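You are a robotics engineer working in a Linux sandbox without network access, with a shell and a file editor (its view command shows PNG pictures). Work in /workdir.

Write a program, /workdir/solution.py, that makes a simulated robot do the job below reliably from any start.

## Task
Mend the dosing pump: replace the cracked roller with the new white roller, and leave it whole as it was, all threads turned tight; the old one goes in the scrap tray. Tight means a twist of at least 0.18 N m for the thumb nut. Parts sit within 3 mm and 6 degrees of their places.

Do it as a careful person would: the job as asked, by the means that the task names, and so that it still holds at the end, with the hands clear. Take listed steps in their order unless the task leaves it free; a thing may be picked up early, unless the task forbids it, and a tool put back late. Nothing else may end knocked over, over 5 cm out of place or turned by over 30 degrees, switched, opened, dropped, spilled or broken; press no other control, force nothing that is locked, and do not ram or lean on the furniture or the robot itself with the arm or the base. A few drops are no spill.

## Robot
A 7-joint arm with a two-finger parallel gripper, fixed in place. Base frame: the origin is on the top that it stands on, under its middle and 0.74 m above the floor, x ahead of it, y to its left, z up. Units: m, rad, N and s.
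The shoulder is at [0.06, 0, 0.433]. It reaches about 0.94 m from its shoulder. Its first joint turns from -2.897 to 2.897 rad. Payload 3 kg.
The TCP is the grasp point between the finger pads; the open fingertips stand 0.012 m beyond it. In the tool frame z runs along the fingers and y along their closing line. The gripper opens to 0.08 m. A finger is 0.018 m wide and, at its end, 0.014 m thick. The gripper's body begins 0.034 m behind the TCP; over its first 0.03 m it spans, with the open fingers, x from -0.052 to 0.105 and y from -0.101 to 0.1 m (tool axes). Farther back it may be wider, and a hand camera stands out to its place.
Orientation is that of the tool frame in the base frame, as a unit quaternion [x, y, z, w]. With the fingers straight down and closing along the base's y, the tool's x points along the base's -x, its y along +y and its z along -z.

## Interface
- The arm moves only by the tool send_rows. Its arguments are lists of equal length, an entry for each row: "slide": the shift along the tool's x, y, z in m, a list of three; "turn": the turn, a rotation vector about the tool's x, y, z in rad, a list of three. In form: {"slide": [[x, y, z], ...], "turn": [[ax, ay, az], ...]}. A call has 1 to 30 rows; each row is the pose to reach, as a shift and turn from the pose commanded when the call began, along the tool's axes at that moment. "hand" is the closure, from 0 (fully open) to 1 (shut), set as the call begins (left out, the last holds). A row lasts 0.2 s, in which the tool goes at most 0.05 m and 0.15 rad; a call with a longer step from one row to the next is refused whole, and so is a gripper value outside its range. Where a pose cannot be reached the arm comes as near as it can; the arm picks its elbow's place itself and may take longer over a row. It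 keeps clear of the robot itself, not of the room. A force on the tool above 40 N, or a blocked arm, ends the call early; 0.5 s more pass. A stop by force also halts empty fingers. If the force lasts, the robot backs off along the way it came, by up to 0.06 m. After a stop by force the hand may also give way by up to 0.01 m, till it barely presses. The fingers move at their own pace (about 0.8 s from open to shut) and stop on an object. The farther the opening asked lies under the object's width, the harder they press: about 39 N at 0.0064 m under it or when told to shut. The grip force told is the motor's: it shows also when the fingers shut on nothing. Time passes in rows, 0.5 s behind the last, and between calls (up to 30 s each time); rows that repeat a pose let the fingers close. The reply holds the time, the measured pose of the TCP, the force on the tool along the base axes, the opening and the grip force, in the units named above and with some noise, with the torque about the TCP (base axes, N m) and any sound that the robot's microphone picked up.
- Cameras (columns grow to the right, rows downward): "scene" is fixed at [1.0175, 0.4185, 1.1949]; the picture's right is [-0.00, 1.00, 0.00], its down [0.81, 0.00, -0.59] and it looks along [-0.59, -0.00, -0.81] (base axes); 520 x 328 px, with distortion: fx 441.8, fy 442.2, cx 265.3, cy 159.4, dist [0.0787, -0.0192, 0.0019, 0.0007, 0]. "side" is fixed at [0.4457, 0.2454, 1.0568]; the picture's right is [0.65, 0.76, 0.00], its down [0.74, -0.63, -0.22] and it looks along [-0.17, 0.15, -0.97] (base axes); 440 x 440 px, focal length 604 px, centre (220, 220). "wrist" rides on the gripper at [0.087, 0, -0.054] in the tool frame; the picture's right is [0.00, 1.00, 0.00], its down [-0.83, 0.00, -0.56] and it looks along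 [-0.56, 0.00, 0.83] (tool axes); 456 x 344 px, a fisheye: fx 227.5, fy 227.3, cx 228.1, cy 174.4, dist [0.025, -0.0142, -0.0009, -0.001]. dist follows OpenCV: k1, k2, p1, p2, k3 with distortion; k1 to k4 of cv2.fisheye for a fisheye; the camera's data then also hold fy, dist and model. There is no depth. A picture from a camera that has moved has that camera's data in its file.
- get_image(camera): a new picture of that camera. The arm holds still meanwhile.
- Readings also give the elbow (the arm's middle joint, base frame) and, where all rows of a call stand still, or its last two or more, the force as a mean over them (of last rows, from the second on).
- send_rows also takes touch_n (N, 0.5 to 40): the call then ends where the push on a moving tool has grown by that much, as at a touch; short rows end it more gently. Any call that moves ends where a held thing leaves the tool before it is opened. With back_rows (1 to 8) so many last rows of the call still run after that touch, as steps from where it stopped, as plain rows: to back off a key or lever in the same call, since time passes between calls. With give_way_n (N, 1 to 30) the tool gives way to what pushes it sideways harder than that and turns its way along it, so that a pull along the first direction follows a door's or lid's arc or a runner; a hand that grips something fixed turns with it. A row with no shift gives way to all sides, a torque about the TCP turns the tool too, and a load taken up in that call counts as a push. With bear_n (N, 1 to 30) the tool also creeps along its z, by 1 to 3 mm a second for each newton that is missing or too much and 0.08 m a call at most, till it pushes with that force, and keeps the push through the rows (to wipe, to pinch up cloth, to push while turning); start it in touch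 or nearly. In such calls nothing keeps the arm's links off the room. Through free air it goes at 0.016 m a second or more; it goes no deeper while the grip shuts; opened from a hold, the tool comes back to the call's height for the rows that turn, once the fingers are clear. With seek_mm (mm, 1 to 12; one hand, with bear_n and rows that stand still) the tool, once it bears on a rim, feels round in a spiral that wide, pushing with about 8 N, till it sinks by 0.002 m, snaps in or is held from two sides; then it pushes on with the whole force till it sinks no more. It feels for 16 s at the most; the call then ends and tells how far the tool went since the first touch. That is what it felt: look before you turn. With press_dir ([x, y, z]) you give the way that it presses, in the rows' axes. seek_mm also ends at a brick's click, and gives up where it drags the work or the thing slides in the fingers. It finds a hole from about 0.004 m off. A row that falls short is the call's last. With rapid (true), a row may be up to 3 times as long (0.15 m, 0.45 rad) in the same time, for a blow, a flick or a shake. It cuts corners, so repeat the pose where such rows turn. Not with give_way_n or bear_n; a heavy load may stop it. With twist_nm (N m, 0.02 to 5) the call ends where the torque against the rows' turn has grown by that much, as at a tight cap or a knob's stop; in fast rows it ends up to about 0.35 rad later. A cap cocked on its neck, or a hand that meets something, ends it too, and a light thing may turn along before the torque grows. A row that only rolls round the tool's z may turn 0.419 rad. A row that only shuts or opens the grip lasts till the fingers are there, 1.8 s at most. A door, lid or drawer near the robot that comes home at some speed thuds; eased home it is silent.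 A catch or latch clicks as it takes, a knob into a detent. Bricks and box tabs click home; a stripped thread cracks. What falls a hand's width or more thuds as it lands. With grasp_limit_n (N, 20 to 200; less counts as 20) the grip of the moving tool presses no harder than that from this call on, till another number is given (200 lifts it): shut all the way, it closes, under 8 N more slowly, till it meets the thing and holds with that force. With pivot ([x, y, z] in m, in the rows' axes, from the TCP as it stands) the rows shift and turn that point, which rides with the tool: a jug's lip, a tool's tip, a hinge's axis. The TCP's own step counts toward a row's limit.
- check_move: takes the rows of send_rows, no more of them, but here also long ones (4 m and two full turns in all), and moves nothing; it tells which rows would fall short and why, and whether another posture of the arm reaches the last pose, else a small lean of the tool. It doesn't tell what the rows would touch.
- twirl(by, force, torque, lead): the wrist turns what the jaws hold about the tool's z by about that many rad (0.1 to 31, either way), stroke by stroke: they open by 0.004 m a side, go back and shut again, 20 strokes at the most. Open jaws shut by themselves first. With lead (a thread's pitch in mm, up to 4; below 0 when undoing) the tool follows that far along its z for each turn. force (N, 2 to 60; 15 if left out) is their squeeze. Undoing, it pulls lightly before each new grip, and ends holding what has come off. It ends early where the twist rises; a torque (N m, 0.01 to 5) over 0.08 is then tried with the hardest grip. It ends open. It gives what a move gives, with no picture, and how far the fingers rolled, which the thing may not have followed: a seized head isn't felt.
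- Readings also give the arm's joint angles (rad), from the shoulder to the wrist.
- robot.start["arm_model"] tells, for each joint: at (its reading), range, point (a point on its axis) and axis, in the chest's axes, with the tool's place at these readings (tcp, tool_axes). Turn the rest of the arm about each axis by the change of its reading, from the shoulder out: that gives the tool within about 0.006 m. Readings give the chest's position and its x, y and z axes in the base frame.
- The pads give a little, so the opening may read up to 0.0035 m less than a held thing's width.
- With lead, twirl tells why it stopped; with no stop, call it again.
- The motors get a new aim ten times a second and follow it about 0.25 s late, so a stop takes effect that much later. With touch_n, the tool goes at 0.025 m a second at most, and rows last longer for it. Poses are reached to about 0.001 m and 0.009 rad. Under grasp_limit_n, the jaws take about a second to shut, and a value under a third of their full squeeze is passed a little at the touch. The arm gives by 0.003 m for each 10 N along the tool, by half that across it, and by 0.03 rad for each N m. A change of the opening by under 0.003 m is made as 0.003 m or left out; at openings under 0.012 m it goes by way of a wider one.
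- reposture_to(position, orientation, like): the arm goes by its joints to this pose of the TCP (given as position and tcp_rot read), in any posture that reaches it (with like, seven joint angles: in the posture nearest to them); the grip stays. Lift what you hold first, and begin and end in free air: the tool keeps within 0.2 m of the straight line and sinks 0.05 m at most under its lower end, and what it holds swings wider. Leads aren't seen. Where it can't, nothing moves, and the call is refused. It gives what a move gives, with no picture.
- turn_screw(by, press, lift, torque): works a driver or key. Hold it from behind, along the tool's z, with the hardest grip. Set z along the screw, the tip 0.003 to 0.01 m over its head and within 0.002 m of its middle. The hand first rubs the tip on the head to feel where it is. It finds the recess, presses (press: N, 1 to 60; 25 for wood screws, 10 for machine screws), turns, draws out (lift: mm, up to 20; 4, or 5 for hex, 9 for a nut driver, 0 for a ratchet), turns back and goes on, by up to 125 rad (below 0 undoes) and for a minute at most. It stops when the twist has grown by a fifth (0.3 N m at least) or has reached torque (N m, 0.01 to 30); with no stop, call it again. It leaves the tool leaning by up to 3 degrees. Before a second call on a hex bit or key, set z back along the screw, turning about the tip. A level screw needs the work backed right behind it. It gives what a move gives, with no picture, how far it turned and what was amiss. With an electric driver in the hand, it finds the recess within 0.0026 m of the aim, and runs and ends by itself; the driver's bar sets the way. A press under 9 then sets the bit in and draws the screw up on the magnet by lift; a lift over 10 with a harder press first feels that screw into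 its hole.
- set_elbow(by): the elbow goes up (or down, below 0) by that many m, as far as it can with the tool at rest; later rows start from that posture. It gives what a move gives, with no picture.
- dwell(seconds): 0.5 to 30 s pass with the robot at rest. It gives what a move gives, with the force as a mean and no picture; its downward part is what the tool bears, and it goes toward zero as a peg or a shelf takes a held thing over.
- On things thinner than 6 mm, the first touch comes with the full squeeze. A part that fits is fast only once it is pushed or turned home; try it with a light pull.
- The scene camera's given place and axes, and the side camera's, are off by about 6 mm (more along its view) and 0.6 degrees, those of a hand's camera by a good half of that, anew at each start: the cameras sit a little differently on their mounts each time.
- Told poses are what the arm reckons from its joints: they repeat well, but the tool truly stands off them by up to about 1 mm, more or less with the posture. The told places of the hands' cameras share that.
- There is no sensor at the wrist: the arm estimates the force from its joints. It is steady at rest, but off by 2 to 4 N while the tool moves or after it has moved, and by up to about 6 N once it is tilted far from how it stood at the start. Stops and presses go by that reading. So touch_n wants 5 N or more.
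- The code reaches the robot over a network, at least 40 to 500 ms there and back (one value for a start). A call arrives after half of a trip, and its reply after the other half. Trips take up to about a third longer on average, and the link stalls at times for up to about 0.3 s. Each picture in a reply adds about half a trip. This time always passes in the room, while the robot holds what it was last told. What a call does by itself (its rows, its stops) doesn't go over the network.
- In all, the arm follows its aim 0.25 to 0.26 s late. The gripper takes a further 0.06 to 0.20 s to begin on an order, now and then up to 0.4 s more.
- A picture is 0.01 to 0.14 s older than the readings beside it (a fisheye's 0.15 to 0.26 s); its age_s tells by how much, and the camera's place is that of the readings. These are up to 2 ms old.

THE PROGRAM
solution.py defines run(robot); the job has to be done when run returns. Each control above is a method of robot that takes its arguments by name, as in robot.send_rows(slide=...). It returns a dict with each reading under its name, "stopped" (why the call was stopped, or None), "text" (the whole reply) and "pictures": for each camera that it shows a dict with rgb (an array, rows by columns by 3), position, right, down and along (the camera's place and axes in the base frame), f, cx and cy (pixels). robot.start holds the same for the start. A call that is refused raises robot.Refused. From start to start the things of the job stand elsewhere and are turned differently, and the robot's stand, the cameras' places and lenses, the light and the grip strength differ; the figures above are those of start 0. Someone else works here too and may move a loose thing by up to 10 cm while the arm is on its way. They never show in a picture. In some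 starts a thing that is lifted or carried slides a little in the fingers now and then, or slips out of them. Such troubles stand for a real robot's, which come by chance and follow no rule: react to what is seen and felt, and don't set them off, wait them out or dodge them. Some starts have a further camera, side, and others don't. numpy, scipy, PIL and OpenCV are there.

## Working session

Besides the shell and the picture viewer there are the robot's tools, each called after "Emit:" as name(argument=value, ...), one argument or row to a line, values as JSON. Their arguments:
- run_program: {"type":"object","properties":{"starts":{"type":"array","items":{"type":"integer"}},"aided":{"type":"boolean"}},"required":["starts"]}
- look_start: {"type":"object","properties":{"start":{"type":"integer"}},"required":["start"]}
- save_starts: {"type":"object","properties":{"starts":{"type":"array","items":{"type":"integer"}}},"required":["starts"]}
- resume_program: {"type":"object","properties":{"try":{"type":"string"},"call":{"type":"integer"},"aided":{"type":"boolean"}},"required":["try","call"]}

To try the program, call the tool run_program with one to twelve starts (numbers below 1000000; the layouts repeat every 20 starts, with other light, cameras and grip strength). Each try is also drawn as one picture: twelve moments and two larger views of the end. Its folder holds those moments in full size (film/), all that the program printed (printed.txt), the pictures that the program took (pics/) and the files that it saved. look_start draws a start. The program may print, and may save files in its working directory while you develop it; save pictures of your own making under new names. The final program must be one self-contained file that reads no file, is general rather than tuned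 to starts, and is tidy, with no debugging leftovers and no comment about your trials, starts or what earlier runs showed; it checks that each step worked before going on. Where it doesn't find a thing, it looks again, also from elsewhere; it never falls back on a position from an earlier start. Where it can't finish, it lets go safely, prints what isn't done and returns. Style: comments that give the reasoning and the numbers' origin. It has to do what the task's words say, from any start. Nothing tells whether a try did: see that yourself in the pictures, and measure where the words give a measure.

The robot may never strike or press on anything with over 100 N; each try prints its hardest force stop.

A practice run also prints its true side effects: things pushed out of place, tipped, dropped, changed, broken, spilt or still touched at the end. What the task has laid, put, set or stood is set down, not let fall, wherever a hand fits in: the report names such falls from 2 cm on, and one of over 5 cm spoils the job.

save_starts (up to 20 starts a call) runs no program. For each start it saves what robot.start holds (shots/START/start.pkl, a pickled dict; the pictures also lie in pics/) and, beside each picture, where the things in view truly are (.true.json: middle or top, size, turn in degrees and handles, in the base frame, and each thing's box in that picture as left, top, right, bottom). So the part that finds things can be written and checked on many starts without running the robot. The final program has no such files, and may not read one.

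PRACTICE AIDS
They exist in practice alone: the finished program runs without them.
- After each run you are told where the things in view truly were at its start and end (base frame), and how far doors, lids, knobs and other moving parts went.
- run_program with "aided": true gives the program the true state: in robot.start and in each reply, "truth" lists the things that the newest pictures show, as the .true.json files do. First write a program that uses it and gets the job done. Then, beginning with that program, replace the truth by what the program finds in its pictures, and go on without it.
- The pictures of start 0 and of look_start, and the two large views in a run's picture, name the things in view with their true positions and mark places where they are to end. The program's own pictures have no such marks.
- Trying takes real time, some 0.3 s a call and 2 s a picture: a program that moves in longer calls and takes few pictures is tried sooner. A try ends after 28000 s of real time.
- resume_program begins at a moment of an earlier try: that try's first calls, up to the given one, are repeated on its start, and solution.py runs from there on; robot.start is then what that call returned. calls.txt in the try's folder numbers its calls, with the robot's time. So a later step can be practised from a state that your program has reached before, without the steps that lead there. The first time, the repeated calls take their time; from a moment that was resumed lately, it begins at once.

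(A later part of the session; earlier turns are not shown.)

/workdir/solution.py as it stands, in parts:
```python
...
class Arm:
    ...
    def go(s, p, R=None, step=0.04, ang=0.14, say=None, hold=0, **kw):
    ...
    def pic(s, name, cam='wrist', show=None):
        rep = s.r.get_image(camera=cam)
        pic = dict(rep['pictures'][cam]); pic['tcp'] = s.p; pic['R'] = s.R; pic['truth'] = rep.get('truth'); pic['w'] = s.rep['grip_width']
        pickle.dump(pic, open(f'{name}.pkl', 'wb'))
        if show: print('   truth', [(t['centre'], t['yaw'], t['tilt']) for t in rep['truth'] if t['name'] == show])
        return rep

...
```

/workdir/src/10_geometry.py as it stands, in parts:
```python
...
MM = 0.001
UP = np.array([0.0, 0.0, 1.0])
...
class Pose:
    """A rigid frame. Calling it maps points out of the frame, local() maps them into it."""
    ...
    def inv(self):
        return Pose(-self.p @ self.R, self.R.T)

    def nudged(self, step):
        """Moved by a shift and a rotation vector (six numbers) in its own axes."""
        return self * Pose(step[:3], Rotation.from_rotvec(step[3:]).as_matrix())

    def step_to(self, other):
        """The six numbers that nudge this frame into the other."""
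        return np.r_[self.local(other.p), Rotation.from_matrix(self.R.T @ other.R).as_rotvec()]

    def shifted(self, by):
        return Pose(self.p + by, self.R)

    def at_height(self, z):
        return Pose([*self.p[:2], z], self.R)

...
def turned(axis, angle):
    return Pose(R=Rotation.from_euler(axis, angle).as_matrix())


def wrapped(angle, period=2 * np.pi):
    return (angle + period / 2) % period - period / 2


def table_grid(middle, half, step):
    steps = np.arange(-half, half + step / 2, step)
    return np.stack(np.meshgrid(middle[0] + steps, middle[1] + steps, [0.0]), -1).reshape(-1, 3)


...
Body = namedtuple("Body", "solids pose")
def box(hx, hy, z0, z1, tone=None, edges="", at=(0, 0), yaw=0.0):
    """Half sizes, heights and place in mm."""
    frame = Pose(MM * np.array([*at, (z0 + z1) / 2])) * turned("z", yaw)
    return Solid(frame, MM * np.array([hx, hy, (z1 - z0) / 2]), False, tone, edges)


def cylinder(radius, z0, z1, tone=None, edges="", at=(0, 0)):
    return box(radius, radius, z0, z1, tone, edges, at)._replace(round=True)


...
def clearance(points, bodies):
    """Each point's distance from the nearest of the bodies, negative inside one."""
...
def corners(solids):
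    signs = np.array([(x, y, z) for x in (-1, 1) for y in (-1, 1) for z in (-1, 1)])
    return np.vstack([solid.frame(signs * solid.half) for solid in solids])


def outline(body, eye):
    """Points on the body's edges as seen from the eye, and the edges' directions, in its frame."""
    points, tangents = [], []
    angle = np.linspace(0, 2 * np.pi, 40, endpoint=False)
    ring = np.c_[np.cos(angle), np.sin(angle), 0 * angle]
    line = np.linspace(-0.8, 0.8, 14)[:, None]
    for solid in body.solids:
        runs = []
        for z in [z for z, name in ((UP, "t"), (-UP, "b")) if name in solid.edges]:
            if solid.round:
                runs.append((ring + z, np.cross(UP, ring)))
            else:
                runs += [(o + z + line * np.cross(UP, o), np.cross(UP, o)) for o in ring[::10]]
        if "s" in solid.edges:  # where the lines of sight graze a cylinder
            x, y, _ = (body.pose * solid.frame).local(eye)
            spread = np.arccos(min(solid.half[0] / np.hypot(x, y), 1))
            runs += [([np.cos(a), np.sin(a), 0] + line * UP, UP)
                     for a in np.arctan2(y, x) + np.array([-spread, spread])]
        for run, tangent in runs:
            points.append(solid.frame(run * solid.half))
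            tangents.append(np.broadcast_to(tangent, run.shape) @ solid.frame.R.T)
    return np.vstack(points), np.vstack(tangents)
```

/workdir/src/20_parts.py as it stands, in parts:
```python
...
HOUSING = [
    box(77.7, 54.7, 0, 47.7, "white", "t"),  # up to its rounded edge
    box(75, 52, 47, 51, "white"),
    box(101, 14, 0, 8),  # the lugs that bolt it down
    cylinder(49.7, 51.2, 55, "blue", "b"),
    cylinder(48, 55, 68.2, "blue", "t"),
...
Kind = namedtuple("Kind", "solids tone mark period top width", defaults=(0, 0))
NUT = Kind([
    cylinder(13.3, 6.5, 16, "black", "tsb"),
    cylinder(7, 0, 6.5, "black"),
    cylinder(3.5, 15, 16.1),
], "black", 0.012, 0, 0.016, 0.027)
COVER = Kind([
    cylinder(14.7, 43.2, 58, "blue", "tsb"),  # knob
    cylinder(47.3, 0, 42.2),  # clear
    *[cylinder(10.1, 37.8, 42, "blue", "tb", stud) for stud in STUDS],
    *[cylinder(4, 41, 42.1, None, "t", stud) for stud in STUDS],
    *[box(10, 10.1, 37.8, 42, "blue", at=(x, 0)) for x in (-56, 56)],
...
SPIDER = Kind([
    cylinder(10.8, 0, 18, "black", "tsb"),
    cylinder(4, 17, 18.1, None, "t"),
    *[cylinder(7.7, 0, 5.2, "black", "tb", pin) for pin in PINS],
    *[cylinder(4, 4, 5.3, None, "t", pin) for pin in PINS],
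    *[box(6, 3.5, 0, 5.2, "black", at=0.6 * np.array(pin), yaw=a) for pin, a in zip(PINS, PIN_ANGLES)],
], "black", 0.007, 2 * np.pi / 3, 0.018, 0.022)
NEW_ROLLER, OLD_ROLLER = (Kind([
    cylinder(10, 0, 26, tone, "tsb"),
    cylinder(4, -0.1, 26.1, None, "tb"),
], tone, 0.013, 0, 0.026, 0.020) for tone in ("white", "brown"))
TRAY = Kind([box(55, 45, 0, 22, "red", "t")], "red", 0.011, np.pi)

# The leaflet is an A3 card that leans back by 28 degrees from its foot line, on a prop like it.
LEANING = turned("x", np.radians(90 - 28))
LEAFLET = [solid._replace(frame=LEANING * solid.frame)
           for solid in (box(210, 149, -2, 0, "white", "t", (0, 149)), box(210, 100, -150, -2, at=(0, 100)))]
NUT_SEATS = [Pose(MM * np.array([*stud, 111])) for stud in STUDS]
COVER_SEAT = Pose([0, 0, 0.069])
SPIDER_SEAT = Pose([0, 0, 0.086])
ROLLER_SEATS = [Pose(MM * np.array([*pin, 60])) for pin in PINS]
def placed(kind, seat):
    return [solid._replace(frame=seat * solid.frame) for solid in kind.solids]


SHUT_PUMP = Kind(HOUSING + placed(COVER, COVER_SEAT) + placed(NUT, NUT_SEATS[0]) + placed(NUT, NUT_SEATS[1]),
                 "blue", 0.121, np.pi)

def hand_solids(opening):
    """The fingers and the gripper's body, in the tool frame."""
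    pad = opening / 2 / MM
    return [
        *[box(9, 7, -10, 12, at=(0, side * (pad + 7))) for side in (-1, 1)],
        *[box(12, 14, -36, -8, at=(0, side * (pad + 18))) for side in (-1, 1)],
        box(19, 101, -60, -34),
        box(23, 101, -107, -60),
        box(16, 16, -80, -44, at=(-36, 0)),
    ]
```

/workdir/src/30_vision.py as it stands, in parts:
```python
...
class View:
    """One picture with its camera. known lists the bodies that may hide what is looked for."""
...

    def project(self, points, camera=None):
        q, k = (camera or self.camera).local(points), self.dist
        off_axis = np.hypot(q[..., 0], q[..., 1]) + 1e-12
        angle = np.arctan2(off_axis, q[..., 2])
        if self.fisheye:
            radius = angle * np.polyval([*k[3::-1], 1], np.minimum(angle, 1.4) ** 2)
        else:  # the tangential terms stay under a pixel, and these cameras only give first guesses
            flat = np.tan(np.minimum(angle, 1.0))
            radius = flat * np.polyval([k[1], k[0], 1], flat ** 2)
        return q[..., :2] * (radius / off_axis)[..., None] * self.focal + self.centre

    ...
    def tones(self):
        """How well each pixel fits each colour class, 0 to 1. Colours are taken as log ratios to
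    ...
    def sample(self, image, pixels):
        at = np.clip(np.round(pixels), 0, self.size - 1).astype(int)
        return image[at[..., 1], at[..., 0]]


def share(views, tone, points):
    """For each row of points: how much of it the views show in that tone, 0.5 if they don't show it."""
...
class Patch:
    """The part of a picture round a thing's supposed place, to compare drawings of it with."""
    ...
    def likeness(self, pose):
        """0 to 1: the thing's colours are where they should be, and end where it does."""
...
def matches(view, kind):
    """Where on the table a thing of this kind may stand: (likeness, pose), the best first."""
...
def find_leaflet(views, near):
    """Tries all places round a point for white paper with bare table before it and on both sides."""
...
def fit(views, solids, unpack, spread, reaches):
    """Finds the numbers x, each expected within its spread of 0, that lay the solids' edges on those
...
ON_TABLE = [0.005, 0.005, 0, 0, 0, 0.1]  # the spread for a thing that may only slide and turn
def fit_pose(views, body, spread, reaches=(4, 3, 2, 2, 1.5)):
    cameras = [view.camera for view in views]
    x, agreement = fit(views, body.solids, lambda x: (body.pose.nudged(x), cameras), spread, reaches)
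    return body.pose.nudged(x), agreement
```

View /workdir/v/m.png

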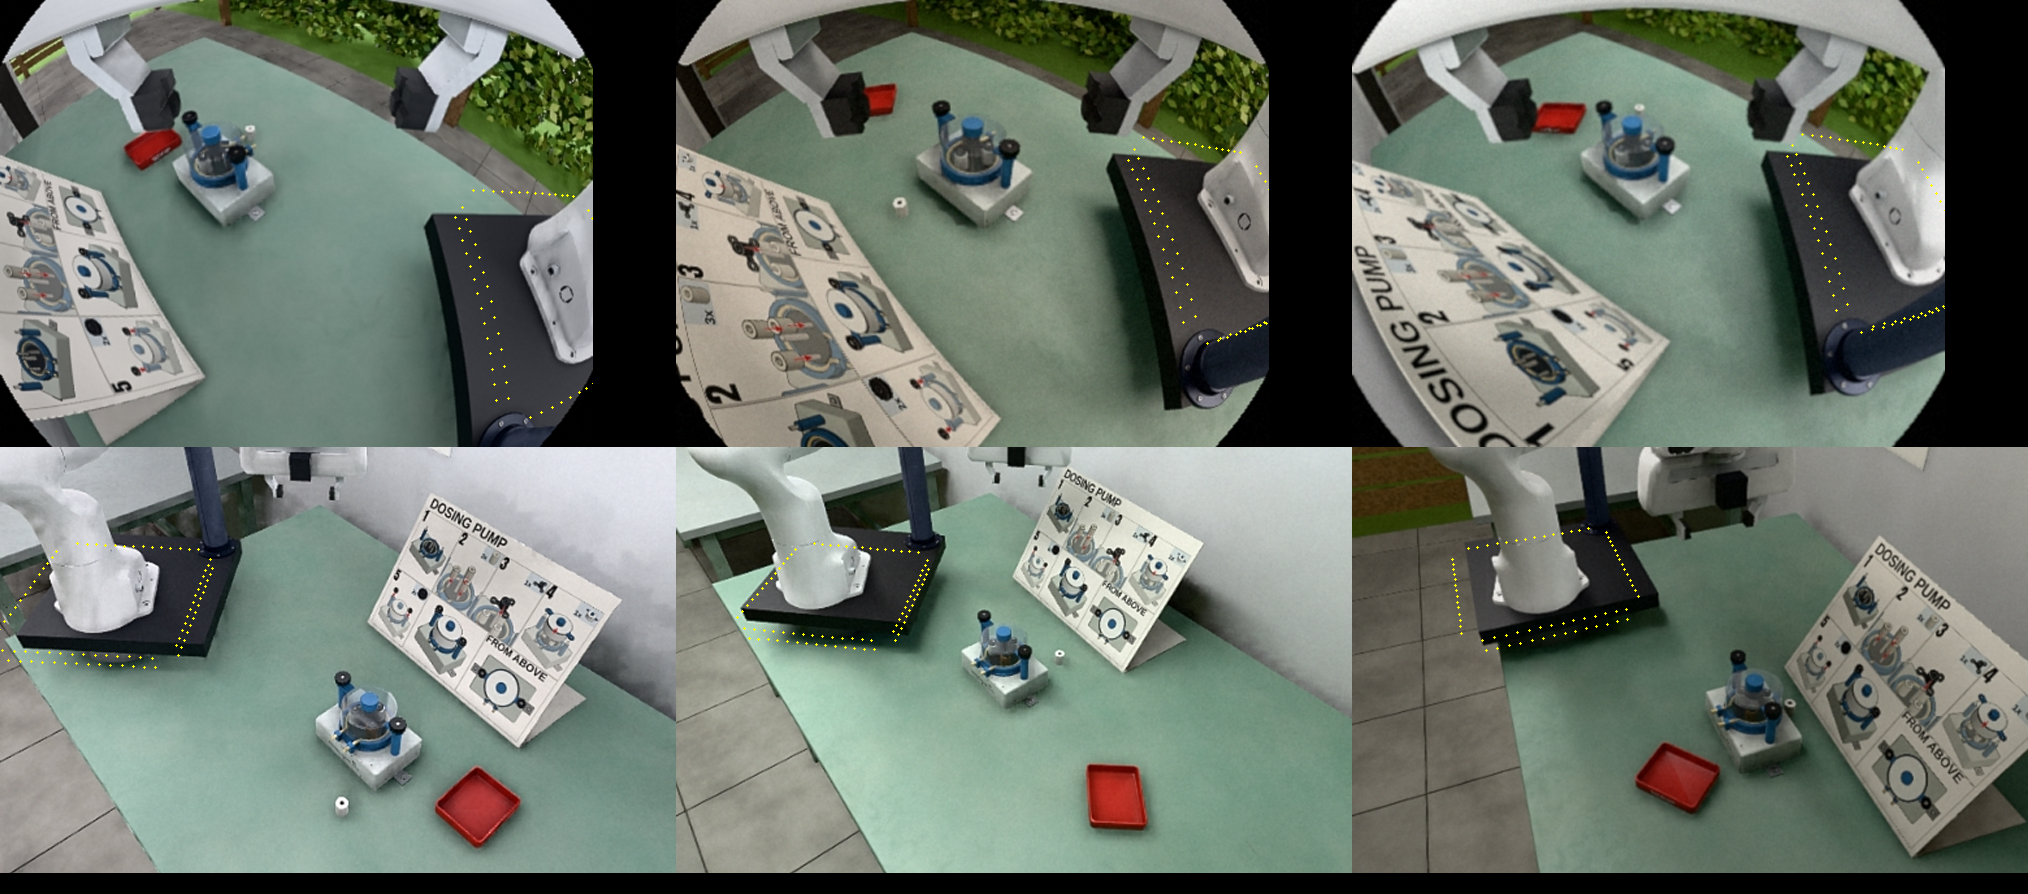

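```bash
cd /workdir && cat > src/00_head.py <<'E'
"""Mends the dosing pump: swaps its cracked roller for the new white one.

The pump is found in the pictures, and the wrist camera is calibrated on it. The thumb nuts, the
cover and the roller spider come off and are set down on bare table; the cracked roller goes into
the scrap tray; the new roller, the spider, the cover and the nuts go on, and each nut is turned
until its twist is felt. Every loose thing is looked at afresh just before it is handled, and again
in the fingers before it is fitted.
"""
E
python - <<'E'
s=open('src/20_parts.py').read()
s=s[:s.index('def hand_solids')].rstrip()+'''

STAND = Body([box(172, 172, 0, 100, at=(10, 35)), cylinder(40, 100, 1000, at=(-115, 165))], Pose())  # with mast
CAMERA_AND_WRIST = [  # in the tool frame
    box(14.5, 12, -12, 12)._replace(frame=Pose([0.092, 0, -0.066]) * turned("y", -0.59)),
    box(32, 8, -98, -72, at=(52, 0)),
    cylinder(45, -220, -107),
]


def hand_solids(opening):
    """The fingers and the gripper's body, in the tool frame."""
    pad = opening / 2 / MM
    return [
        *[box(9, 7, -8, 11, at=(0, side * (pad + 7))) for side in (-1, 1)],
        *[box(11, 14, -36, -8, at=(0, side * (pad + 18))) for side in (-1, 1)],
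        box(19, 101, -60, -34),
        box(23, 101, -107, -60),
        box(16, 16, -80, -44, at=(-36, 0)),
    ]
'''
open('src/20_parts.py','w').write(s)
s=open('src/10_geometry.py').read()
s=s.replace('''def outline(''','''def skin(solids, spacing=7 * MM):
    """Points all over the solids' surfaces."""
    points = []
    for solid in solids:
        grid = np.meshgrid(*[np.linspace(-1, 1, int(2 * half / spacing) + 2) for half in solid.half])
        cube = np.stack(grid, -1).reshape(-1, 3)
        cube = cube[np.abs(cube).max(1) == 1]
        if solid.round:
            cube[:, :2] *= (np.abs(cube[:, :2]).max(1) / (np.hypot(*cube[:, :2].T) + 1e-12))[:, None]
        points.append(solid.frame(cube * solid.half))
    return np.vstack(points)


def outline(''')
open('src/10_geometry.py','w').write(s)
E
cat > src/40_arm.py <<'E'


# ------------------------------------------------------------------ moving

class Trouble(Exception):
    """The job can't go on."""


class Slipped(Exception):
    """What the fingers were to hold isn't in them."""


def downward(point, heading, lean=0.0):
    """The tool pointing down; its camera trails the heading, and a lean above 0 raises the camera."""
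    return Pose(point) * turned("z", heading) * turned("y", np.pi + lean)


class Arm:
    """Moves by poses in the base frame. Rows count from the pose last commanded, so that is tracked."""
    WIDEST = 0.08

    def __init__(self, robot):
        self.robot = robot
        self.read(robot.start)
        self.aim = self.tool
        self.shut = False
        model = robot.start["arm_model"]
        self.shoulder = np.add(robot.start["chest position"], model["point"][0])
        self.roll_range = np.array(model["range"][-1])

    def read(self, reply):
        self.tool = Pose(reply["position"], Rotation.from_quat(reply["tcp_rot"]).as_matrix())
        self.force, self.torque = np.array(reply["ft_force"]), np.array(reply["torque"])
        self.opening = reply["grip_width"]

    def headings(self, point):
        """The range of headings that the wrist allows there: its angle is bearing less heading."""
        x, y, _ = point - self.shoulder
        return np.arctan2(y, x) - self.roll_range[::-1] + [0.25, -0.25]

    def heading(self, pose):
        middle = self.headings(pose.p).mean()
        return middle + wrapped(pose.yaw - middle)

    def way(self, start, goals, step=0.04, roll=0.14):
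        """Rows through the goals that turn the way round which the wrist can go."""
        rows = []
        for goal in goals:
            swing = self.heading(goal) - self.heading(start)
            rest = Rotation.from_matrix((turned("z", swing).R @ start.R).T @ goal.R).as_rotvec()
            count = int(max(np.linalg.norm(goal.p - start.p) / step, (abs(swing) + np.linalg.norm(rest)) / roll)) + 1
            rows += [Pose(start.p + k * (goal.p - start.p),
                          turned("z", k * swing).R @ start.R @ Rotation.from_rotvec(k * rest).as_matrix())
                     for k in np.arange(1, count + 1) / count]
            start = goal
        return rows

    def rows(self, poses):
        steps = np.array([self.aim.step_to(pose) for pose in poses])
        return dict(slide=steps[:, :3].tolist(), turn=steps[:, 3:].tolist())

    def reaches(self, *goals):
        return not self.robot.check_move(**self.rows(self.way(self.aim, goals, 0.3, 1.0))).get("would fall short")

    def send(self, poses, **options):
        """Runs the rows; tells whether they all ran."""
        for first in range(0, len(poses), 20):  # a call's turn has to stay under half a circle
            batch = poses[first:first + 20]
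            reply = self.robot.send_rows(**self.rows(batch), **options)
            self.read(reply)
            if "out of reach" in reply["text"] or "bear_n" in options:
                self.aim = self.tool
                return False
            if reply["stopped"]:  # the command then stays on the rows' line, as far as the tool got
                self.aim = min(self.way(self.aim, [self.aim, *batch], 0.2 * MM, 0.005),
                               key=lambda pose: np.linalg.norm(pose.step_to(self.tool) * [1, 1, 1, 0.05, 0.05, 0.05]))
                return False
            self.aim = batch[-1]
        return True

    def move(self, *goals, step=0.04):
        """Through free air."""
        done = self.send(self.way(self.aim, goals, step))
        self.check_hold()
        if not done:
            raise Trouble("the arm was stopped on its way")
        # Nothing pushes on the tool, so it stands at the command: this wears off errors in tracking it.
        self.aim = self.aim.nudged(0.25 * self.aim.step_to(self.tool))

    def check_hold(self):
        if self.shut and self.opening < 0.008:
            raise Slipped

    def feel(self, rise, step=2 * MM, force=6):
        """Straight up or down, ending at a touch; tells whether it went all the way."""
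        done = self.send(self.way(self.aim, [self.aim.shifted(rise * UP)], step), touch_n=force)
        self.check_hold()
        return done

    def home_in(self, goal):
        """The joints stick by about half a millimetre, but alike on each way down from above."""
        for _ in range(3):
            miss = goal.p - self.tool.p
            if np.hypot(*miss[:2]) < 0.3 * MM and np.linalg.norm(self.tool.step_to(goal)[3:]) < 0.008:
                break
            aim = Pose(self.aim.p + miss, goal.R)
            self.send(self.way(self.aim, [aim.shifted(6 * MM * UP)] * 2 + [aim], 4 * MM))

    def open(self, width):
        self.shut = False
        self.send([self.aim], hand=1 - width / self.WIDEST)

    def grip(self, force=200):
        self.shut = True
        self.send([self.aim], hand=1.0, grasp_limit_n=force)

    def rest(self, seconds=0.6):
        self.read(self.robot.dwell(seconds=seconds))
E
cat > src/50_job.py <<'E'


# ------------------------------------------------------------------ the job

HIGH = 0.32  # with the tool this high, the hand clears the leaflet, the tallest thing on the table
PITCH = 1 * MM / (2 * np.pi)  # of the M6 studs, per radian
THREAD = 6 * MM / PITCH  # radians from the thread's start to the seat
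TIGHT = 0.18  # N m, from the task


class Part:
    """A loose thing. seat is its place in the pump; pose is where it is, None while held or lost."""

    def __init__(self, name, kind, seat=None):
        self.name, self.kind, self.seat, self.pose = name, kind, seat, None


class Job:
    def __init__(self, robot):
        self.robot, self.arm = robot, Arm(robot)
        self.mount = Pose()  # how the wrist camera sits off its told place
        self.pump = self.leaflet = None
        self.nuts = [Part(f"{side} thumb nut", NUT, seat) for side, seat in zip(("left", "right"), NUT_SEATS)]
        self.cover, self.spider = Part("cover", COVER, COVER_SEAT), Part("spider", SPIDER, SPIDER_SEAT)
        self.rollers = [Part("roller", NEW_ROLLER, seat) for seat in ROLLER_SEATS]
        self.new, self.tray = Part("new roller", NEW_ROLLER), Part("scrap tray", TRAY)
        self.parts = [*self.nuts, self.cover, self.spider, *self.rollers, self.new, self.tray]
        self.held, self.hold = None, None  # the part in the fingers, and its pose in the tool frame
        self.overview = []

    # ---- looking

    def bodies(self, but=None):
        things = [(HOUSING, self.pump), (LEAFLET, self.leaflet)]
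        things += [(part.kind.solids, part.pose) for part in self.parts if part is not but]
        return [STAND] + [Body(solids, pose) for solids, pose in things if pose]

    def look(self, at=None):
        """A wrist picture in which all but the part looked at is known."""
        self.arm.rest()  # the arm creeps for a moment after a move, and the picture is a little old
        picture = self.robot.get_image(camera="wrist")["pictures"]["wrist"]
        known = [Body(hand_solids(self.arm.opening), self.arm.tool), *self.bodies(at)]
        if self.held and self.held is not at:
            known.append(Body(self.held.kind.solids, self.arm.tool * self.hold))
        return View(picture, self.mount, known)

    @property
    def home(self):
        """The heading with the hand along the leaflet and the camera in front of the pump."""
        return self.pump.yaw + np.pi / 2

    def look_down_on(self, point, height, at=None, heading=None):
        tool = downward(point, self.home if heading is None else heading) * Pose([-0.05, 0, 0])
        tool = tool.at_height(height)
        while tool.p[2] < HIGH and self.room(tool, self.arm.opening) < 0.015:
            tool = tool.shifted(0.02 * UP)
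        self.travel(tool)
        return self.look(at)

    def find_pump(self):
        """Takes guesses from all cameras and checks them from above; failing that, sweeps the table."""
        def guesses(views):
            found = sorted((match for view in views for match in matches(view, SHUT_PUMP)), key=lambda m: -m[0])
            return [pose for score, pose in found if score > 0.45][:3]

        def all_guesses():
            yield from guesses(View(picture) for picture in self.robot.start["pictures"].values())
            for bearing in (0, 0.7, 1.4, -0.7, -1.4):
                self.travel(downward(turned("z", bearing)([0.5, 0, HIGH + 0.08]), bearing))
                yield from guesses([self.look(), View(self.robot.get_image(camera="scene")["pictures"]["scene"])])

        for guess in all_guesses():
            middle = self.arm.headings(guess.p).mean()
            view = self.look_down_on(guess.p, HIGH, heading=middle + wrapped(guess.yaw + np.pi / 2 - middle, np.pi))
            for score, pose in matches(view, SHUT_PUMP):
                if score > 0.6 and np.linalg.norm(pose.p - guess.p) < 0.06:
                    # Only the blue tube clamps tell its front from its back.
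                    clamps = MM * np.array([(x, -56, 68) for x in (-19, -16, -13, 13, 16, 19)])
                    either = [fit_pose([view], Body(SHUT_PUMP.solids, pose * turned("z", yaw)), ON_TABLE)[0]
                              for yaw in (0, np.pi)]
                    return max(either, key=lambda pump: share([view], "blue", pump(clamps))), view
        raise Trouble("no pump was found")

    def survey(self):
        """Finds the pump and what stands round it. Views of the pump with the wrist turned both ways
        tell the pump's true place from the camera's misplacement, which turns with the wrist."""
        pump, view = self.find_pump()
        views = [view]
        for y, z, swing in ((0.13, HIGH, 0), (-0.16, HIGH, 0), (0, 0.21, 0), (0, 0.16, 1.4), (0, 0.16, 0), (0, 0.16, -1.4)):
            home = self.arm.heading(downward(pump.p, pump.yaw + np.pi / 2))
            self.arm.move(downward(pump([0, y, z]), np.clip(home + swing, *self.arm.headings(pump.p))))
            views.append(self.look())
            x, agreement = fit(views, SHUT_PUMP.solids,
                               lambda x: (pump.nudged(x[:6]), [(v.told * self.mount).nudged(x[6:]) for v in views]),
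                               ON_TABLE + [0.003] * 3 + [0.006] * 3, (8, 6, 4, 3, 2, 2, 1.5))
            pump, self.mount = pump.nudged(x[:6]), self.mount.nudged(x[6:])
        if agreement < 0.55:
            raise Trouble("the views of the pump don't agree")
        self.pump, self.overview = pump, views[:3]
        for part in self.parts:
            part.pose = part.seat and pump * part.seat
        for view in self.overview:
            view.learn(Body(SHUT_PUMP.solids, pump))
        self.leaflet = find_leaflet(self.overview[:2], pump.p)
        for view in self.overview if self.leaflet else []:
            view.learn(Body(LEAFLET, self.leaflet))
        for part in (self.tray, self.new):
            found = [match for view in self.overview for match in matches(view, part.kind)]
            self.locate(part, max(found, key=lambda match: match[0])[1] if found else pump)

    def sighting(self, view, part, near):
        """The part's pose if the view shows it well, turned as nearly like the old pose as may be."""
        found = [(score - np.linalg.norm(pose.p - near.p), pose) for score, pose in matches(view, part.kind) if score > 0.62]
        if not found:
            return None
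        pose = max(found, key=lambda match: match[0])[1]
        pose = fit_pose([view], Body(part.kind.solids, pose), ON_TABLE, (3, 2, 1.5, 1.5))[0]
        turn = wrapped(pose.yaw - near.yaw, part.kind.period) if part.kind.period else 0
        return Pose(pose.p) * turned("z", near.yaw + turn)

    def locate(self, part, last):
        """Finds a part on the table, first where it was last, and measures it from straight above."""
        places = [(last.p, 0.16), (last.p, HIGH)]
        places += [(self.pump([x, y, 0]), HIGH) for x, y in ((0, 0.08), (0.2, 0.05), (0.2, -0.15), (-0.1, -0.15), (-0.12, 0.05))]
        for place, height in places:
            pose = self.sighting(self.look_down_on(place, height, part), part, last)
            for _ in range(3):
                if pose and (height > 0.16 or np.linalg.norm(pose.p - place) > 0.015):
                    place, height = pose.p, 0.16
                    pose = self.sighting(self.look_down_on(place, height, part), part, pose)
                elif pose:
                    part.pose = pose
                    return
        raise Trouble(f"the {part.name} was not found")

    # ---- keeping clear

    def room(self, tool, opening, but=None, load=()):
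        """The least distance of the hand, and of what it carries, from everything else."""
        return clearance(tool(skin(hand_solids(opening) + CAMERA_AND_WRIST + list(load))), self.bodies(but)).min()

    def choose(self, tools, opening, but=None):
        """Of these tool poses, one with room enough, in reach, and as near the home heading as may be."""
        rated = []
        for tool in tools:
            low, high = self.arm.headings(tool.p)
            if low < self.arm.heading(tool) < high:
                room = self.room(tool, opening, but)
                awkward = np.linalg.norm(tool.step_to(downward(tool.p, self.home))[3:]) + 12 * np.arccos(-tool.R[2, 2] * (1 - 1e-9))
                rated.append((min(room, 0.015) - MM * awkward, room, tool))
        for _, room, tool in sorted(rated, key=lambda entry: -entry[0])[:12]:
            if room > MM and self.arm.reaches(tool.at_height(0.18), tool.shifted(-0.01 * UP)):
                return tool
        return None

    def travel(self, goal):
        """Up, across and down, no higher than the things in between call for."""
        arm, load = self.arm, placed(self.held.kind, self.hold) if self.held else []
        height = max(arm.aim.p[2], goal.p[2])
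        while height < HIGH and any(self.room(tool, arm.opening, load=load) < 0.01 for tool in arm.way(
                arm.aim.at_height(height), [arm.aim.at_height(height), goal.at_height(height)], 0.015, 0.15)):
            height += 0.012
        # The arm cuts corners, so the rows pause at each.
        arm.move(*[arm.aim.at_height(height)] * 2, *[goal.at_height(height)] * 3, goal)

    # ---- handling

    def grips(self, part):
        """The tool poses that take the part by its top."""
        point = part.pose(part.kind.top * UP)
        return [downward(point, part.pose.yaw + np.pi / 2 + turn, lean)
                for turn in np.radians(np.arange(0, 360, 10))
                for lean in ((0, 0.25, 0.45) if part is self.new else (0,))]

    def close_on(self, part):
        self.arm.grip()
        if abs(self.arm.opening + MM - part.kind.width) > 2.5 * MM:  # the pads give by a millimetre
            raise Slipped
        hold = self.arm.tool.inv() * part.pose
        self.held, self.hold, part.pose = part, Pose(hold.p * [1, 0, 1], hold.R), None  # the jaws centre it

    def take(self, part):
        """Takes the part from where it is; tells whether it was still there when the hand arrived."""
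        arm, opening = self.arm, part.kind.width + 0.011
        tool = self.choose(self.grips(part), opening, part)
        if not tool:
            raise Trouble(f"there is no room to take the {part.name}")
        arm.open(opening)
        self.travel(tool.shifted(0.022 * UP))
        seen, agreement = fit_pose([self.look(part)], Body(part.kind.solids, part.pose), ON_TABLE, (6, 4, 3, 2, 1.5))
        if agreement < 0.45 or np.linalg.norm(seen.p - part.pose.p) > 3 * MM:
            return False
        arm.home_in(tool.shifted(0.022 * UP))
        if not arm.feel(tool.p[2] - arm.tool.p[2], 4 * MM, 8):
            arm.move(tool.shifted(0.022 * UP))
            return False
        self.close_on(part)
        return True

    def lift(self):
        """Draws the held part straight up off whatever it sits on."""
        if not self.arm.feel(0.036, 5 * MM, 20):
            raise Trouble(f"the {self.held.name} doesn't come free")

    def pick(self, part):
        for _ in range(5):
            self.locate(part, part.pose)
            if self.take(part):
                return self.lift()
        raise Trouble(f"the {part.name} could not be picked up")

    def check_hold(self):
        """Looks at the part in the fingers and notes if it has slid. Returns the view."""
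        view, body = self.look(self.held), Body(self.held.kind.solids, self.arm.tool * self.hold)
        self.arm.check_hold()
        seen, agreement = fit_pose([view], body, [0.002] * 3 + [0.1] * 3, (10, 8, 6, 4, 3, 2, 2, 1.5))
        print("   hold", self.held.name, body.pose.step_to(seen) * 1000, round(agreement, 2))
        return view

    def tools_for(self, place):
        """The tool poses that put the held part there, turned any way that looks the same."""
        return [place * turned("z", turn) * self.hold.inv()
                for turn in np.arange(0, 6.28, self.held.kind.period or np.radians(10))]

    def let_go(self):
        part, self.held = self.held, None
        part.pose = self.arm.tool * self.hold
        self.arm.open(part.kind.width + 0.011)
        self.arm.move(self.arm.aim.shifted(0.022 * UP), step=0.01)

    def set_down(self, tool):
        """From just above that pose, lowers the held part till it stands."""
        arm, part = self.arm, self.held
        arm.move(tool.shifted(0.012 * UP))
        if arm.feel(-0.018, 1.5 * MM):
            raise Trouble(f"nothing bears the {part.name}")
        self.let_go()
        part.pose = tool * self.hold

    def spots(self, part):
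        """Places of bare table with room for the part and the hand, the handiest first."""
        radius = np.abs(corners(part.kind.solids)[:, :2]).max()
        places = self.pump(table_grid((0, 0), 0.32, 0.02))
        places = places[clearance(places + 0.01 * UP, self.bodies()) > radius + 0.05]
        disc = table_grid((0, 0), radius + 0.04, 0.01)
        disc = disc[np.linalg.norm(disc, axis=1) < radius + 0.04]
        places = places[share(self.overview, "table", places[:, None] + disc) > 0.96]
        out = np.linalg.norm((places - self.arm.shoulder)[:, :2], axis=1)
        places = places[(out > 0.36) & (out < 0.72)]  # where the hand reaches down to the table with ease
        return sorted(places, key=lambda place: np.linalg.norm(place - self.pump([0, -0.08, 0])))

    def park(self):
        part = self.held
        for place in self.spots(part)[:40]:
            tool = self.choose(self.tools_for(Pose(place, self.pump.R)), part.kind.width + 0.011)
            if tool and self.room(tool, part.kind.width + 0.011) > 0.015:
                self.travel(tool.shifted(0.04 * UP))
                self.check_hold()
                return self.set_down(tool)
        raise Trouble(f"there is no room to put the {part.name} down")

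    def scrap(self):
        tool = self.choose(self.tools_for(self.tray.pose.shifted(4 * MM * UP)), self.held.kind.width + 0.011)
        self.travel(tool.shifted(0.05 * UP))
        self.check_hold()
        self.set_down(tool)

    def slip_on(self, clear, stop):
        """Lowers the held part over its pins, whose tips are clear above its seat, till it rests at
        stop above the seat. Tells whether it got there."""
        arm, part = self.arm, self.held
        seat = self.pump * part.seat
        tool = self.choose(self.tools_for(seat), part.kind.width + 0.011)
        if not tool or tool.R[2, 2] > -0.99:
            return False
        over = tool.shifted((clear + 5 * MM) * UP)
        self.travel(over)
        self.check_hold()
        arm.home_in(over)
        arm.feel(tool.p[2] + stop - 3 * MM - arm.tool.p[2], 1.5 * MM)
        print("   at", (arm.tool.p - tool.p) * 1000, arm.force)
        if arm.tool.p[2] > tool.p[2] + stop + 2 * MM:
            arm.send([arm.aim] * 10, bear_n=8, seek_mm=4)
            print("   seek", (arm.tool.p - tool.p) * 1000, arm.force)
        if arm.tool.p[2] > tool.p[2] + stop + 2 * MM:
            arm.feel(over.p[2] - arm.tool.p[2], 4 * MM, 25)
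            return False
        return True

    def install(self, part, clear, stop=0.0):
        for _ in range(5):
            self.pick(part)
            if self.slip_on(clear, stop):
                return
            self.park()
        raise Trouble(f"the {part.name} doesn't go on")

    def seated(self, part):
        seat = self.pump * part.seat
        view = self.look_down_on(seat.p, 0.16, part)
        seen, agreement = fit_pose([view], Body(part.kind.solids, seat), [0.002] * 3 + [0.05] * 3)
        print("   seated", part.name, seat.step_to(seen) * 1000, round(agreement, 2), round(Patch(view, part.kind, seen).likeness(seen), 2))
        part.pose = seat

    # ---- the thumb nuts

    def stroke_ends(self, nut):
        """The headings between which the wrist swings: the camera stays on the pump's open side."""
        axis = (self.pump * nut.seat).p
        return np.clip(self.arm.heading(downward(axis, self.home)) + np.array([-1.45, 1.45]), *self.arm.headings(axis))

    def screw(self, angle, roll=0.3):
        """Turns the tool about the upright, rising or sinking with the thread."""
        arm = self.arm
        arm.send(arm.way(arm.aim, [Pose(arm.aim.p + PITCH * angle * UP, turned("z", angle).R @ arm.aim.R)], roll=roll))

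    def regrip(self, heading, force):
        arm = self.arm
        arm.open(NUT.width + 0.011)
        arm.send(arm.way(arm.aim, [downward(arm.aim.p, heading)], roll=0.4))
        arm.grip(force)

    def comes_off(self):
        """A light pull of 3 mm: a nut on its thread holds the hand back, a free one follows."""
        arm = self.arm
        before, aim = arm.tool.p[2], arm.aim
        arm.send(arm.way(aim, [aim.shifted(3 * MM * UP)] * 2, MM))
        risen = arm.tool.p[2] - before
        print("   pull", round(risen * 1000, 1), arm.force)
        if risen < 1.5 * MM:
            arm.send([aim])
        return risen >= 1.5 * MM

    def unscrew(self, nut):
        arm, (first, last) = self.arm, self.stroke_ends(nut)
        if not self.take(nut):
            raise Trouble(f"the {nut.name} is not on its stud")
        undone = 0
        while undone < 2 * THREAD:
            angle = last - arm.heading(arm.aim)
            self.screw(angle)
            undone += angle
            if undone > THREAD and self.comes_off():
                return self.lift()
            self.regrip(first, 200)
        raise Trouble(f"the {nut.name} doesn't come off")

    def twist(self):
        """Turns the nut on a little and measures the twist that this takes, against the reading with
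        the fingers open, which holds the joints' friction."""
        arm = self.arm
        self.screw(-0.11)
        loaded = arm.torque[2]
        arm.open(NUT.width + 0.011)
        return loaded - arm.torque[2]

    def tighten(self, nut):
        arm, (last, first) = self.arm, self.stroke_ends(nut)
        done = 0
        while done < THREAD + 1:
            angle = min(arm.heading(arm.aim) - last, THREAD + 1.01 - done)
            self.screw(-angle)
            done += angle
            loaded = arm.torque[2]
            arm.open(NUT.width + 0.011)
            print(f"   {done:.1f}:{loaded - arm.torque[2]:.2f}", end="")
            self.regrip(first, 20)
        twists = []
        for _ in range(12):
            arm.grip()
            twists.append(self.twist())
        print("\n   twists", np.array(twists))
        self.let_go()

    # ---- the whole

    def cracked_roller(self):
        view = self.look_down_on(self.pump.p, 0.16)
        tops = [roller.pose(table_grid((0, 0), 6 * MM, 2 * MM) + 0.026 * UP) for roller in self.rollers]
        brown = [view.sample(view.tones["brown"], view.project(top)).mean() for top in tops]
        print("   brown", np.array(brown))
        roller = self.rollers[int(np.argmax(brown))]
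        roller.name, roller.kind, self.new.seat = "cracked roller", OLD_ROLLER, roller.seat
        return roller

    def mend(self):
        self.survey()
        for nut in self.nuts:
            self.unscrew(nut)
            self.park()
        for part in (self.cover, self.spider):
            if not self.take(part):
                raise Trouble(f"the {part.name} is not in its place")
            self.lift()
            self.park()
        old = self.cracked_roller()
        if not self.take(old):
            raise Trouble("the roller is not in its place")
        self.lift()
        self.scrap()
        for part, clear in ((self.new, 0.034), (self.spider, 0.014), (self.cover, 0.018)):
            self.install(part, clear)
            self.let_go()
            self.seated(part)
        for nut in self.nuts[::-1]:
            self.install(nut, 0.014, 0.006)
            self.tighten(nut)
            self.seated(nut)
        self.travel(self.arm.aim.at_height(HIGH))


def run(robot):
    job = Job(robot)
    job.mend()
E
python - <<'E'
s=open('src/30_vision.py').read()
s=s.replace('''    def project(self''','''    def learn(self, body):
        self.known.append(body)
        vars(self).pop("unexplained", None)

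    def project(self''')
open('src/30_vision.py','w').write(s)
s=open('src/20_parts.py').read()
s=s.replace('''TRAY = Kind([box(55, 45, 0, 22, "red", "t")], "red", 0.011, np.pi)''','''TRAY = Kind([
    box(55, 45, 0, 4, "red"),
    *[box(2, 45, 0, 22, "red", "t", (x, 0)) for x in (-53, 53)],
    *[box(55, 2, 0, 22, "red", "t", (0, y)) for y in (-43, 43)],
], "red", 0.011, np.pi)''')
open('src/20_parts.py','w').write(s)
E
cat > dev/wrap.py <<'E'


# ---- development wrapper (not part of the final program)
import pickle, traceback, sys, time
np.set_printoptions(precision=2, suppress=True, linewidth=200)
_run = run
class _Spy:
    def __init__(s, robot):
        s._r, s.start, s.Refused, s.n, s.log = robot, robot.start, robot.Refused, 0, open('log.txt', 'w')
    def __getattr__(s, name):
        def call(**kw):
            rep = getattr(s._r, name)(**kw); s.n += 1; s.last = rep
            st = '>'.join(f.name for f in traceback.extract_stack()[:-1] if f.name not in ('<module>', 'run', 'mend', 'main', 'send', '_look', 'exec_module', '_call_with_frames_removed'))
            skip = ('chest', 'elbow', 'joint', 't:', 'position', 'tcp_rot', 'ft_force', 'torque:', 'grip_width', 'grasp_force', 'mean')
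            txt = ' | '.join(l for l in rep['text'].split('\n') if not l.startswith(skip))
            o = {k: (round(v, 3) if isinstance(v, float) else v) for k, v in kw.items() if k not in ('slide', 'turn')}
            rd = f"t={rep['t']} p={rep['position']} j7={rep['joint angles'][6]} F={rep['ft_force']} T={rep['torque']} w={rep['grip_width']} g={rep['grasp_force']}" if 'position' in rep else ''
            s.log.write(f"{s.n} {st} {name} n={len(kw.get('slide', []))} {o} {rd} {txt[:300]}\n"); s.log.flush()
            if name == 'get_image': s.pic = rep; s.st = st
            return rep
        return call
_look0 = Job.look
def _look(self, at=None):
    v = _look0(self, at); r = self.robot
    pk = lambda q: q and (q.p, q.R)
    pickle.dump(dict(r.pic['pictures']['wrist'], tcp=self.arm.tool.p, R=self.arm.tool.R, w=self.arm.opening, truth=r.pic.get('truth'), mount=pk(self.mount), pump=pk(self.pump), leaflet=pk(self.leaflet),
                     parts=[(p.name, pk(p.pose)) for p in self.parts], at=at and self.parts.index(at), held=self.held and self.parts.index(self.held), hold=pk(self.hold), st=r.st), open(f'v{r.n:04d}.pkl', 'wb'))
    return v
Job.look = _look
def run(robot):
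    spy = _Spy(robot); t0 = time.process_time()
    out = sys.stdout
    class Tee:
        def write(s, x): spy.log.write(x)
        def flush(s): pass
    sys.stdout = Tee(); end = 'returned'
    try: _run(spy)
    except Exception as e: traceback.print_exc(file=sys.stdout); end = repr(e)
    finally: sys.stdout = out; spy.log.close()
    print(end, spy.n, 'calls, cpu', round(time.process_time() - t0), '|', open('log.txt').read().strip().split('\n')[-1][:200])
E
cat > dev/build.sh <<'E'
#!/bin/bash
cd /workdir; cat src/*.py > solution.py; [ "$1" = final ] || cat dev/wrap.py >> solution.py; python -m py_compile solution.py && wc -l solution.py
E
chmod +x dev/build.sh; dev/build.sh
```

```text
1076 solution.py
```

Emit:
run_program(
  starts=[1],
  aided=true,
)

```text
start 1: the program ran to its end; ended at 325 s after 200 calls; force stops 0; side effects: none; picture: runs/011_start1/film.png
truly, at the start (base frame, m): white roller middle [0.262, 0.544, 0.073], turned 45.0 degrees; white roller middle [0.273, 0.504, 0.073], turned 45.0 degrees; white roller middle [0.411, 0.491, 0.013], turned -153.0 degrees; roller spider middle [0.275, 0.531, 0.095], turned 45.0 degrees; pump cover middle [0.279, 0.527, 0.098], turned 45.0 degrees; thumb nut middle [0.233, 0.48, 0.119], turned 45.0 degrees; thumb nut middle [0.326, 0.573, 0.119], turned 45.0 degrees; cracked roller middle [0.302, 0.533, 0.073], turned 45.0 degrees; scrap tray top [0.391, 0.707, 0.004], turned -43.0 degrees; pump leaflet middle [0.047, 0.726, 0.133], turned 42.0 degrees
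truly, at the end (base frame, m): white roller middle [0.262, 0.544, 0.073], turned 45.0 degrees; white roller middle [0.273, 0.504, 0.073], turned 45.0 degrees; white roller middle [0.411, 0.491, 0.013], turned -153.0 degrees; roller spider middle [0.275, 0.531, 0.095], turned 45.0 degrees; pump cover middle [0.505, 0.386, 0.029], turned 45.0 degrees; thumb nut middle [0.365, 0.414, 0.008], turned 124.0 degrees; thumb nut middle [0.294, 0.371, 0.008], turned 126.0 degrees; cracked roller middle [0.302, 0.533, 0.073], turned 45.0 degrees; scrap tray top [0.391, 0.707, 0.004], turned -43.0 degrees; scrap tray middle [0.391, 0.707, 0.011], turned -43.0 degrees
Trouble('there is no room to take the spider') 200 calls, cpu 11 | <run_path>.Trouble: there is no room to take the spider
```

```bash
cd /workdir && wc -l src/*; grep -v "regrip\|>screw" runs/011_start1/log.txt | cut -c1-230 | sed -n '20,48p'; grep -n "^   " runs/011_start1/log.txt | head -20
```

```text
    8 src/00_head.py
  152 src/10_geometry.py
   94 src/20_parts.py
  250 src/30_vision.py
  118 src/40_arm.py
  414 src/50_job.py
 1036 total
20 _run_module_as_main>_run_code>survey>move send_rows n=11 {} t=32.4 p=[0.2804, 0.527, 0.1603] j7=0.166 F=[-0.3, -1.8, 2.5] T=[0.06, -0.16, -0.01] w=0.0799 g=0.0 
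21 _run_module_as_main>_run_code>survey>look>rest dwell n=0 {'seconds': 0.6} t=33.5 p=[0.2803, 0.5271, 0.1603] j7=0.162 F=[-0.2, -1.8, 2.5] T=[0.07, -0.14, -0.01] w=0.0799 g=0.2 
22 _run_module_as_main>_run_code>survey>look get_image n=0 {'camera': 'wrist'}  taken
23 _run_module_as_main>_run_code>survey>locate>look_down_on>travel>move send_rows n=16 {} t=41.2 p=[0.356, 0.7439, 0.1593] j7=-1.115 F=[0.5, -0.4, 0.8] T=[-0.19, 0.0, -0.11] w=0.0799 g=0.0 
24 _run_module_as_main>_run_code>survey>locate>look_down_on>look>rest dwell n=0 {'seconds': 0.6} t=42.4 p=[0.356, 0.7439, 0.1595] j7=-1.115 F=[0.5, -0.5, 0.8] T=[-0.19, 0.0, -0.1] w=0.0799 g=0.1 
25 _run_module_as_main>_run_code>survey>locate>look_down_on>look get_image n=0 {'camera': 'wrist'}  taken
26 _run_module_as_main>_run_code>survey>locate>look_down_on>travel>move send_rows n=11 {} t=45.7 p=[0.3755, 0.5278, 0.16] j7=-1.194 F=[0.6, -0.2, 3.0] T=[-0.07, 0.14, -0.18] w=0.0799 g=0.0 
27 _run_module_as_main>_run_code>survey>locate>look_down_on>look>rest dwell n=0 {'seconds': 0.6} t=46.9 p=[0.3755, 0.5278, 0.1601] j7=-1.194 F=[0.6, -0.3, 3.1] T=[-0.06, 0.13, -0.16] w=0.0799 g=0.1 
28 _run_module_as_main>_run_code>survey>locate>look_down_on>look get_image n=0 {'camera': 'wrist'}  taken
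29 _run_module_as_main>_run_code>unscrew>take>choose>reaches check_move n=3 {}  every row is in reach
30 _run_module_as_main>_run_code>unscrew>take>open send_rows n=1 {'hand': 0.525} t=48.6 p=[0.3755, 0.5279, 0.16] j7=-1.194 F=[0.6, -0.2, 3.1] T=[-0.05, 0.14, -0.19] w=0.0376 g=0.1 
31 _run_module_as_main>_run_code>unscrew>take>travel>move send_rows n=17 {} t=52.6 p=[0.2337, 0.4798, 0.1489] j7=-2.302 F=[1.1, -0.9, 1.1] T=[-0.09, 0.11, 0.08] w=0.0376 g=0.1 
32 _run_module_as_main>_run_code>unscrew>take>look>rest dwell n=0 {'seconds': 0.6} t=53.8 p=[0.2337, 0.4798, 0.1488] j7=-2.3 F=[1.1, -0.9, 1.1] T=[-0.08, 0.1, 0.07] w=0.0376 g=0.0 
33 _run_module_as_main>_run_code>unscrew>take>look get_image n=0 {'camera': 'wrist'}  taken
34 _run_module_as_main>_run_code>unscrew>take>home_in send_rows n=5 {} t=55.5 p=[0.2334, 0.4808, 0.1491] j7=-2.3 F=[0.2, -0.9, 3.1] T=[0.06, -0.08, -0.06] w=0.0376 g=0.1 
35 _run_module_as_main>_run_code>unscrew>take>home_in send_rows n=5 {} t=57.1 p=[0.2338, 0.4806, 0.1487] j7=-2.299 F=[0.5, -1.8, 0.4] T=[0.25, 0.02, -0.15] w=0.0376 g=0.0 
36 _run_module_as_main>_run_code>unscrew>take>home_in send_rows n=5 {} t=58.7 p=[0.2334, 0.4805, 0.1496] j7=-2.299 F=[-1.4, -1.5, 1.5] T=[0.0, -0.21, -0.11] w=0.0376 g=0.0 
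37 _run_module_as_main>_run_code>unscrew>take>feel send_rows n=6 {'touch_n': 8} t=60.5 p=[0.2335, 0.4807, 0.1267] j7=-2.258 F=[-1.5, 0.3, 1.9] T=[-0.06, -0.23, -0.01] w=0.0376 g=0.1 
38 _run_module_as_main>_run_code>unscrew>take>close_on>grip send_rows n=1 {'hand': 1.0, 'grasp_limit_n': 200} t=61.7 p=[0.2334, 0.4804, 0.1266] j7=-2.267 F=[0.7, 2.2, 1.9] T=[-0.15, -0.41, -0.09] w=0.0265 g=44.8 
96 _run_module_as_main>_run_code>unscrew>comes_off send_rows n=5 {} t=161.0 p=[0.2331, 0.4803, 0.1364] j7=-2.169 F=[0.7, -2.0, 1.9] T=[0.11, 0.04, -0.1] w=0.0257 g=44.9 
   pull 2.8 [ 0.7 -2.   1.9]
97 _run_module_as_main>_run_code>unscrew>lift>feel send_rows n=8 {'touch_n': 20} t=163.2 p=[0.2331, 0.4802, 0.1727] j7=-2.229 F=[0.6, -0.3, 1.2] T=[-0.13, -0.03, -0.11] w=0.0257 g=45.5 
98 _run_module_as_main>_run_code>park>choose>reaches check_move n=3 {}  every row is in reach
99 _run_module_as_main>_run_code>park>choose>reaches check_move n=3 {}  every row is in reach
100 _run_module_as_main>_run_code>park>choose>reaches check_move n=3 {}  every row is in reach
101 _run_module_as_main>_run_code>park>travel>move send_rows n=18 {} t=168.2 p=[0.3653, 0.4143, 0.0563] j7=-1.183 F=[-0.3, -1.0, 3.0] T=[0.14, -0.23, -0.02] w=0.0257 g=44.9 
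102 _run_module_as_main>_run_code>park>check_hold>look>rest dwell n=0 {'seconds': 0.6} t=169.4 p=[0.3654, 0.4142, 0.0559] j7=-1.185 F=[0.1, -0.4, 2.6] T=[0.04, -0.19, 0.03] w=0.0257 g=44.7 
103 _run_module_as_main>_run_code>park>check_hold>look get_image n=0 {'camera': 'wrist'}  taken
   hold left thumb nut [ 0.43  0.31 -0.83 -8.55 23.02 -0.04] 0.54
97:   pull 2.8 [ 0.7 -2.   1.9]
105:   hold left thumb nut [ 0.43  0.31 -0.83 -8.55 23.02 -0.04] 0.54
178:   pull 3.2 [-0.4  0.1  0.7]
184:   hold right thumb nut [ 0.33  0.32 -0.32 -3.99 39.37  0.04] 0.56
201:   hold cover [ -0.02  -0.39   0.87 -18.41  -3.96  -7.55] 0.72
208:    try: _run(spy)
209:         ~~~~^^^^^
211:    job.mend()
212:    ~~~~~~~~^^
214:    if not self.take(part):
215:           ~~~~~~~~~^^^^^^
217:    raise Trouble(f"there is no room to take the {part.name}")
```

```bash
cd /workdir && python - <<'E'
s=open('src/20_parts.py').read()
s=s.replace('2 * np.pi / 3, 0.018, 0.022)','2 * np.pi / 3, 0.0205, 0.022)')
open('src/20_parts.py','w').write(s)
s=open('src/50_job.py').read()
s=s.replace('''        point = part.pose(part.kind.top * UP)
''','''        point = part.pose(part.kind.top * UP)
        if part.kind is NUT and point[2] > 0.1:
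            return [downward(point, self.stroke_ends(part)[0] + 0.01)]
''')
open('src/50_job.py','w').write(s)
s=open('dev/wrap.py').read()
s=s.replace("'exec_module',","'_run_module_as_main', '_run_code', 'rest', 'exec_module',")
open('dev/wrap.py','w').write(s)
E
dev/build.sh
```

```text
1078 solution.py
```

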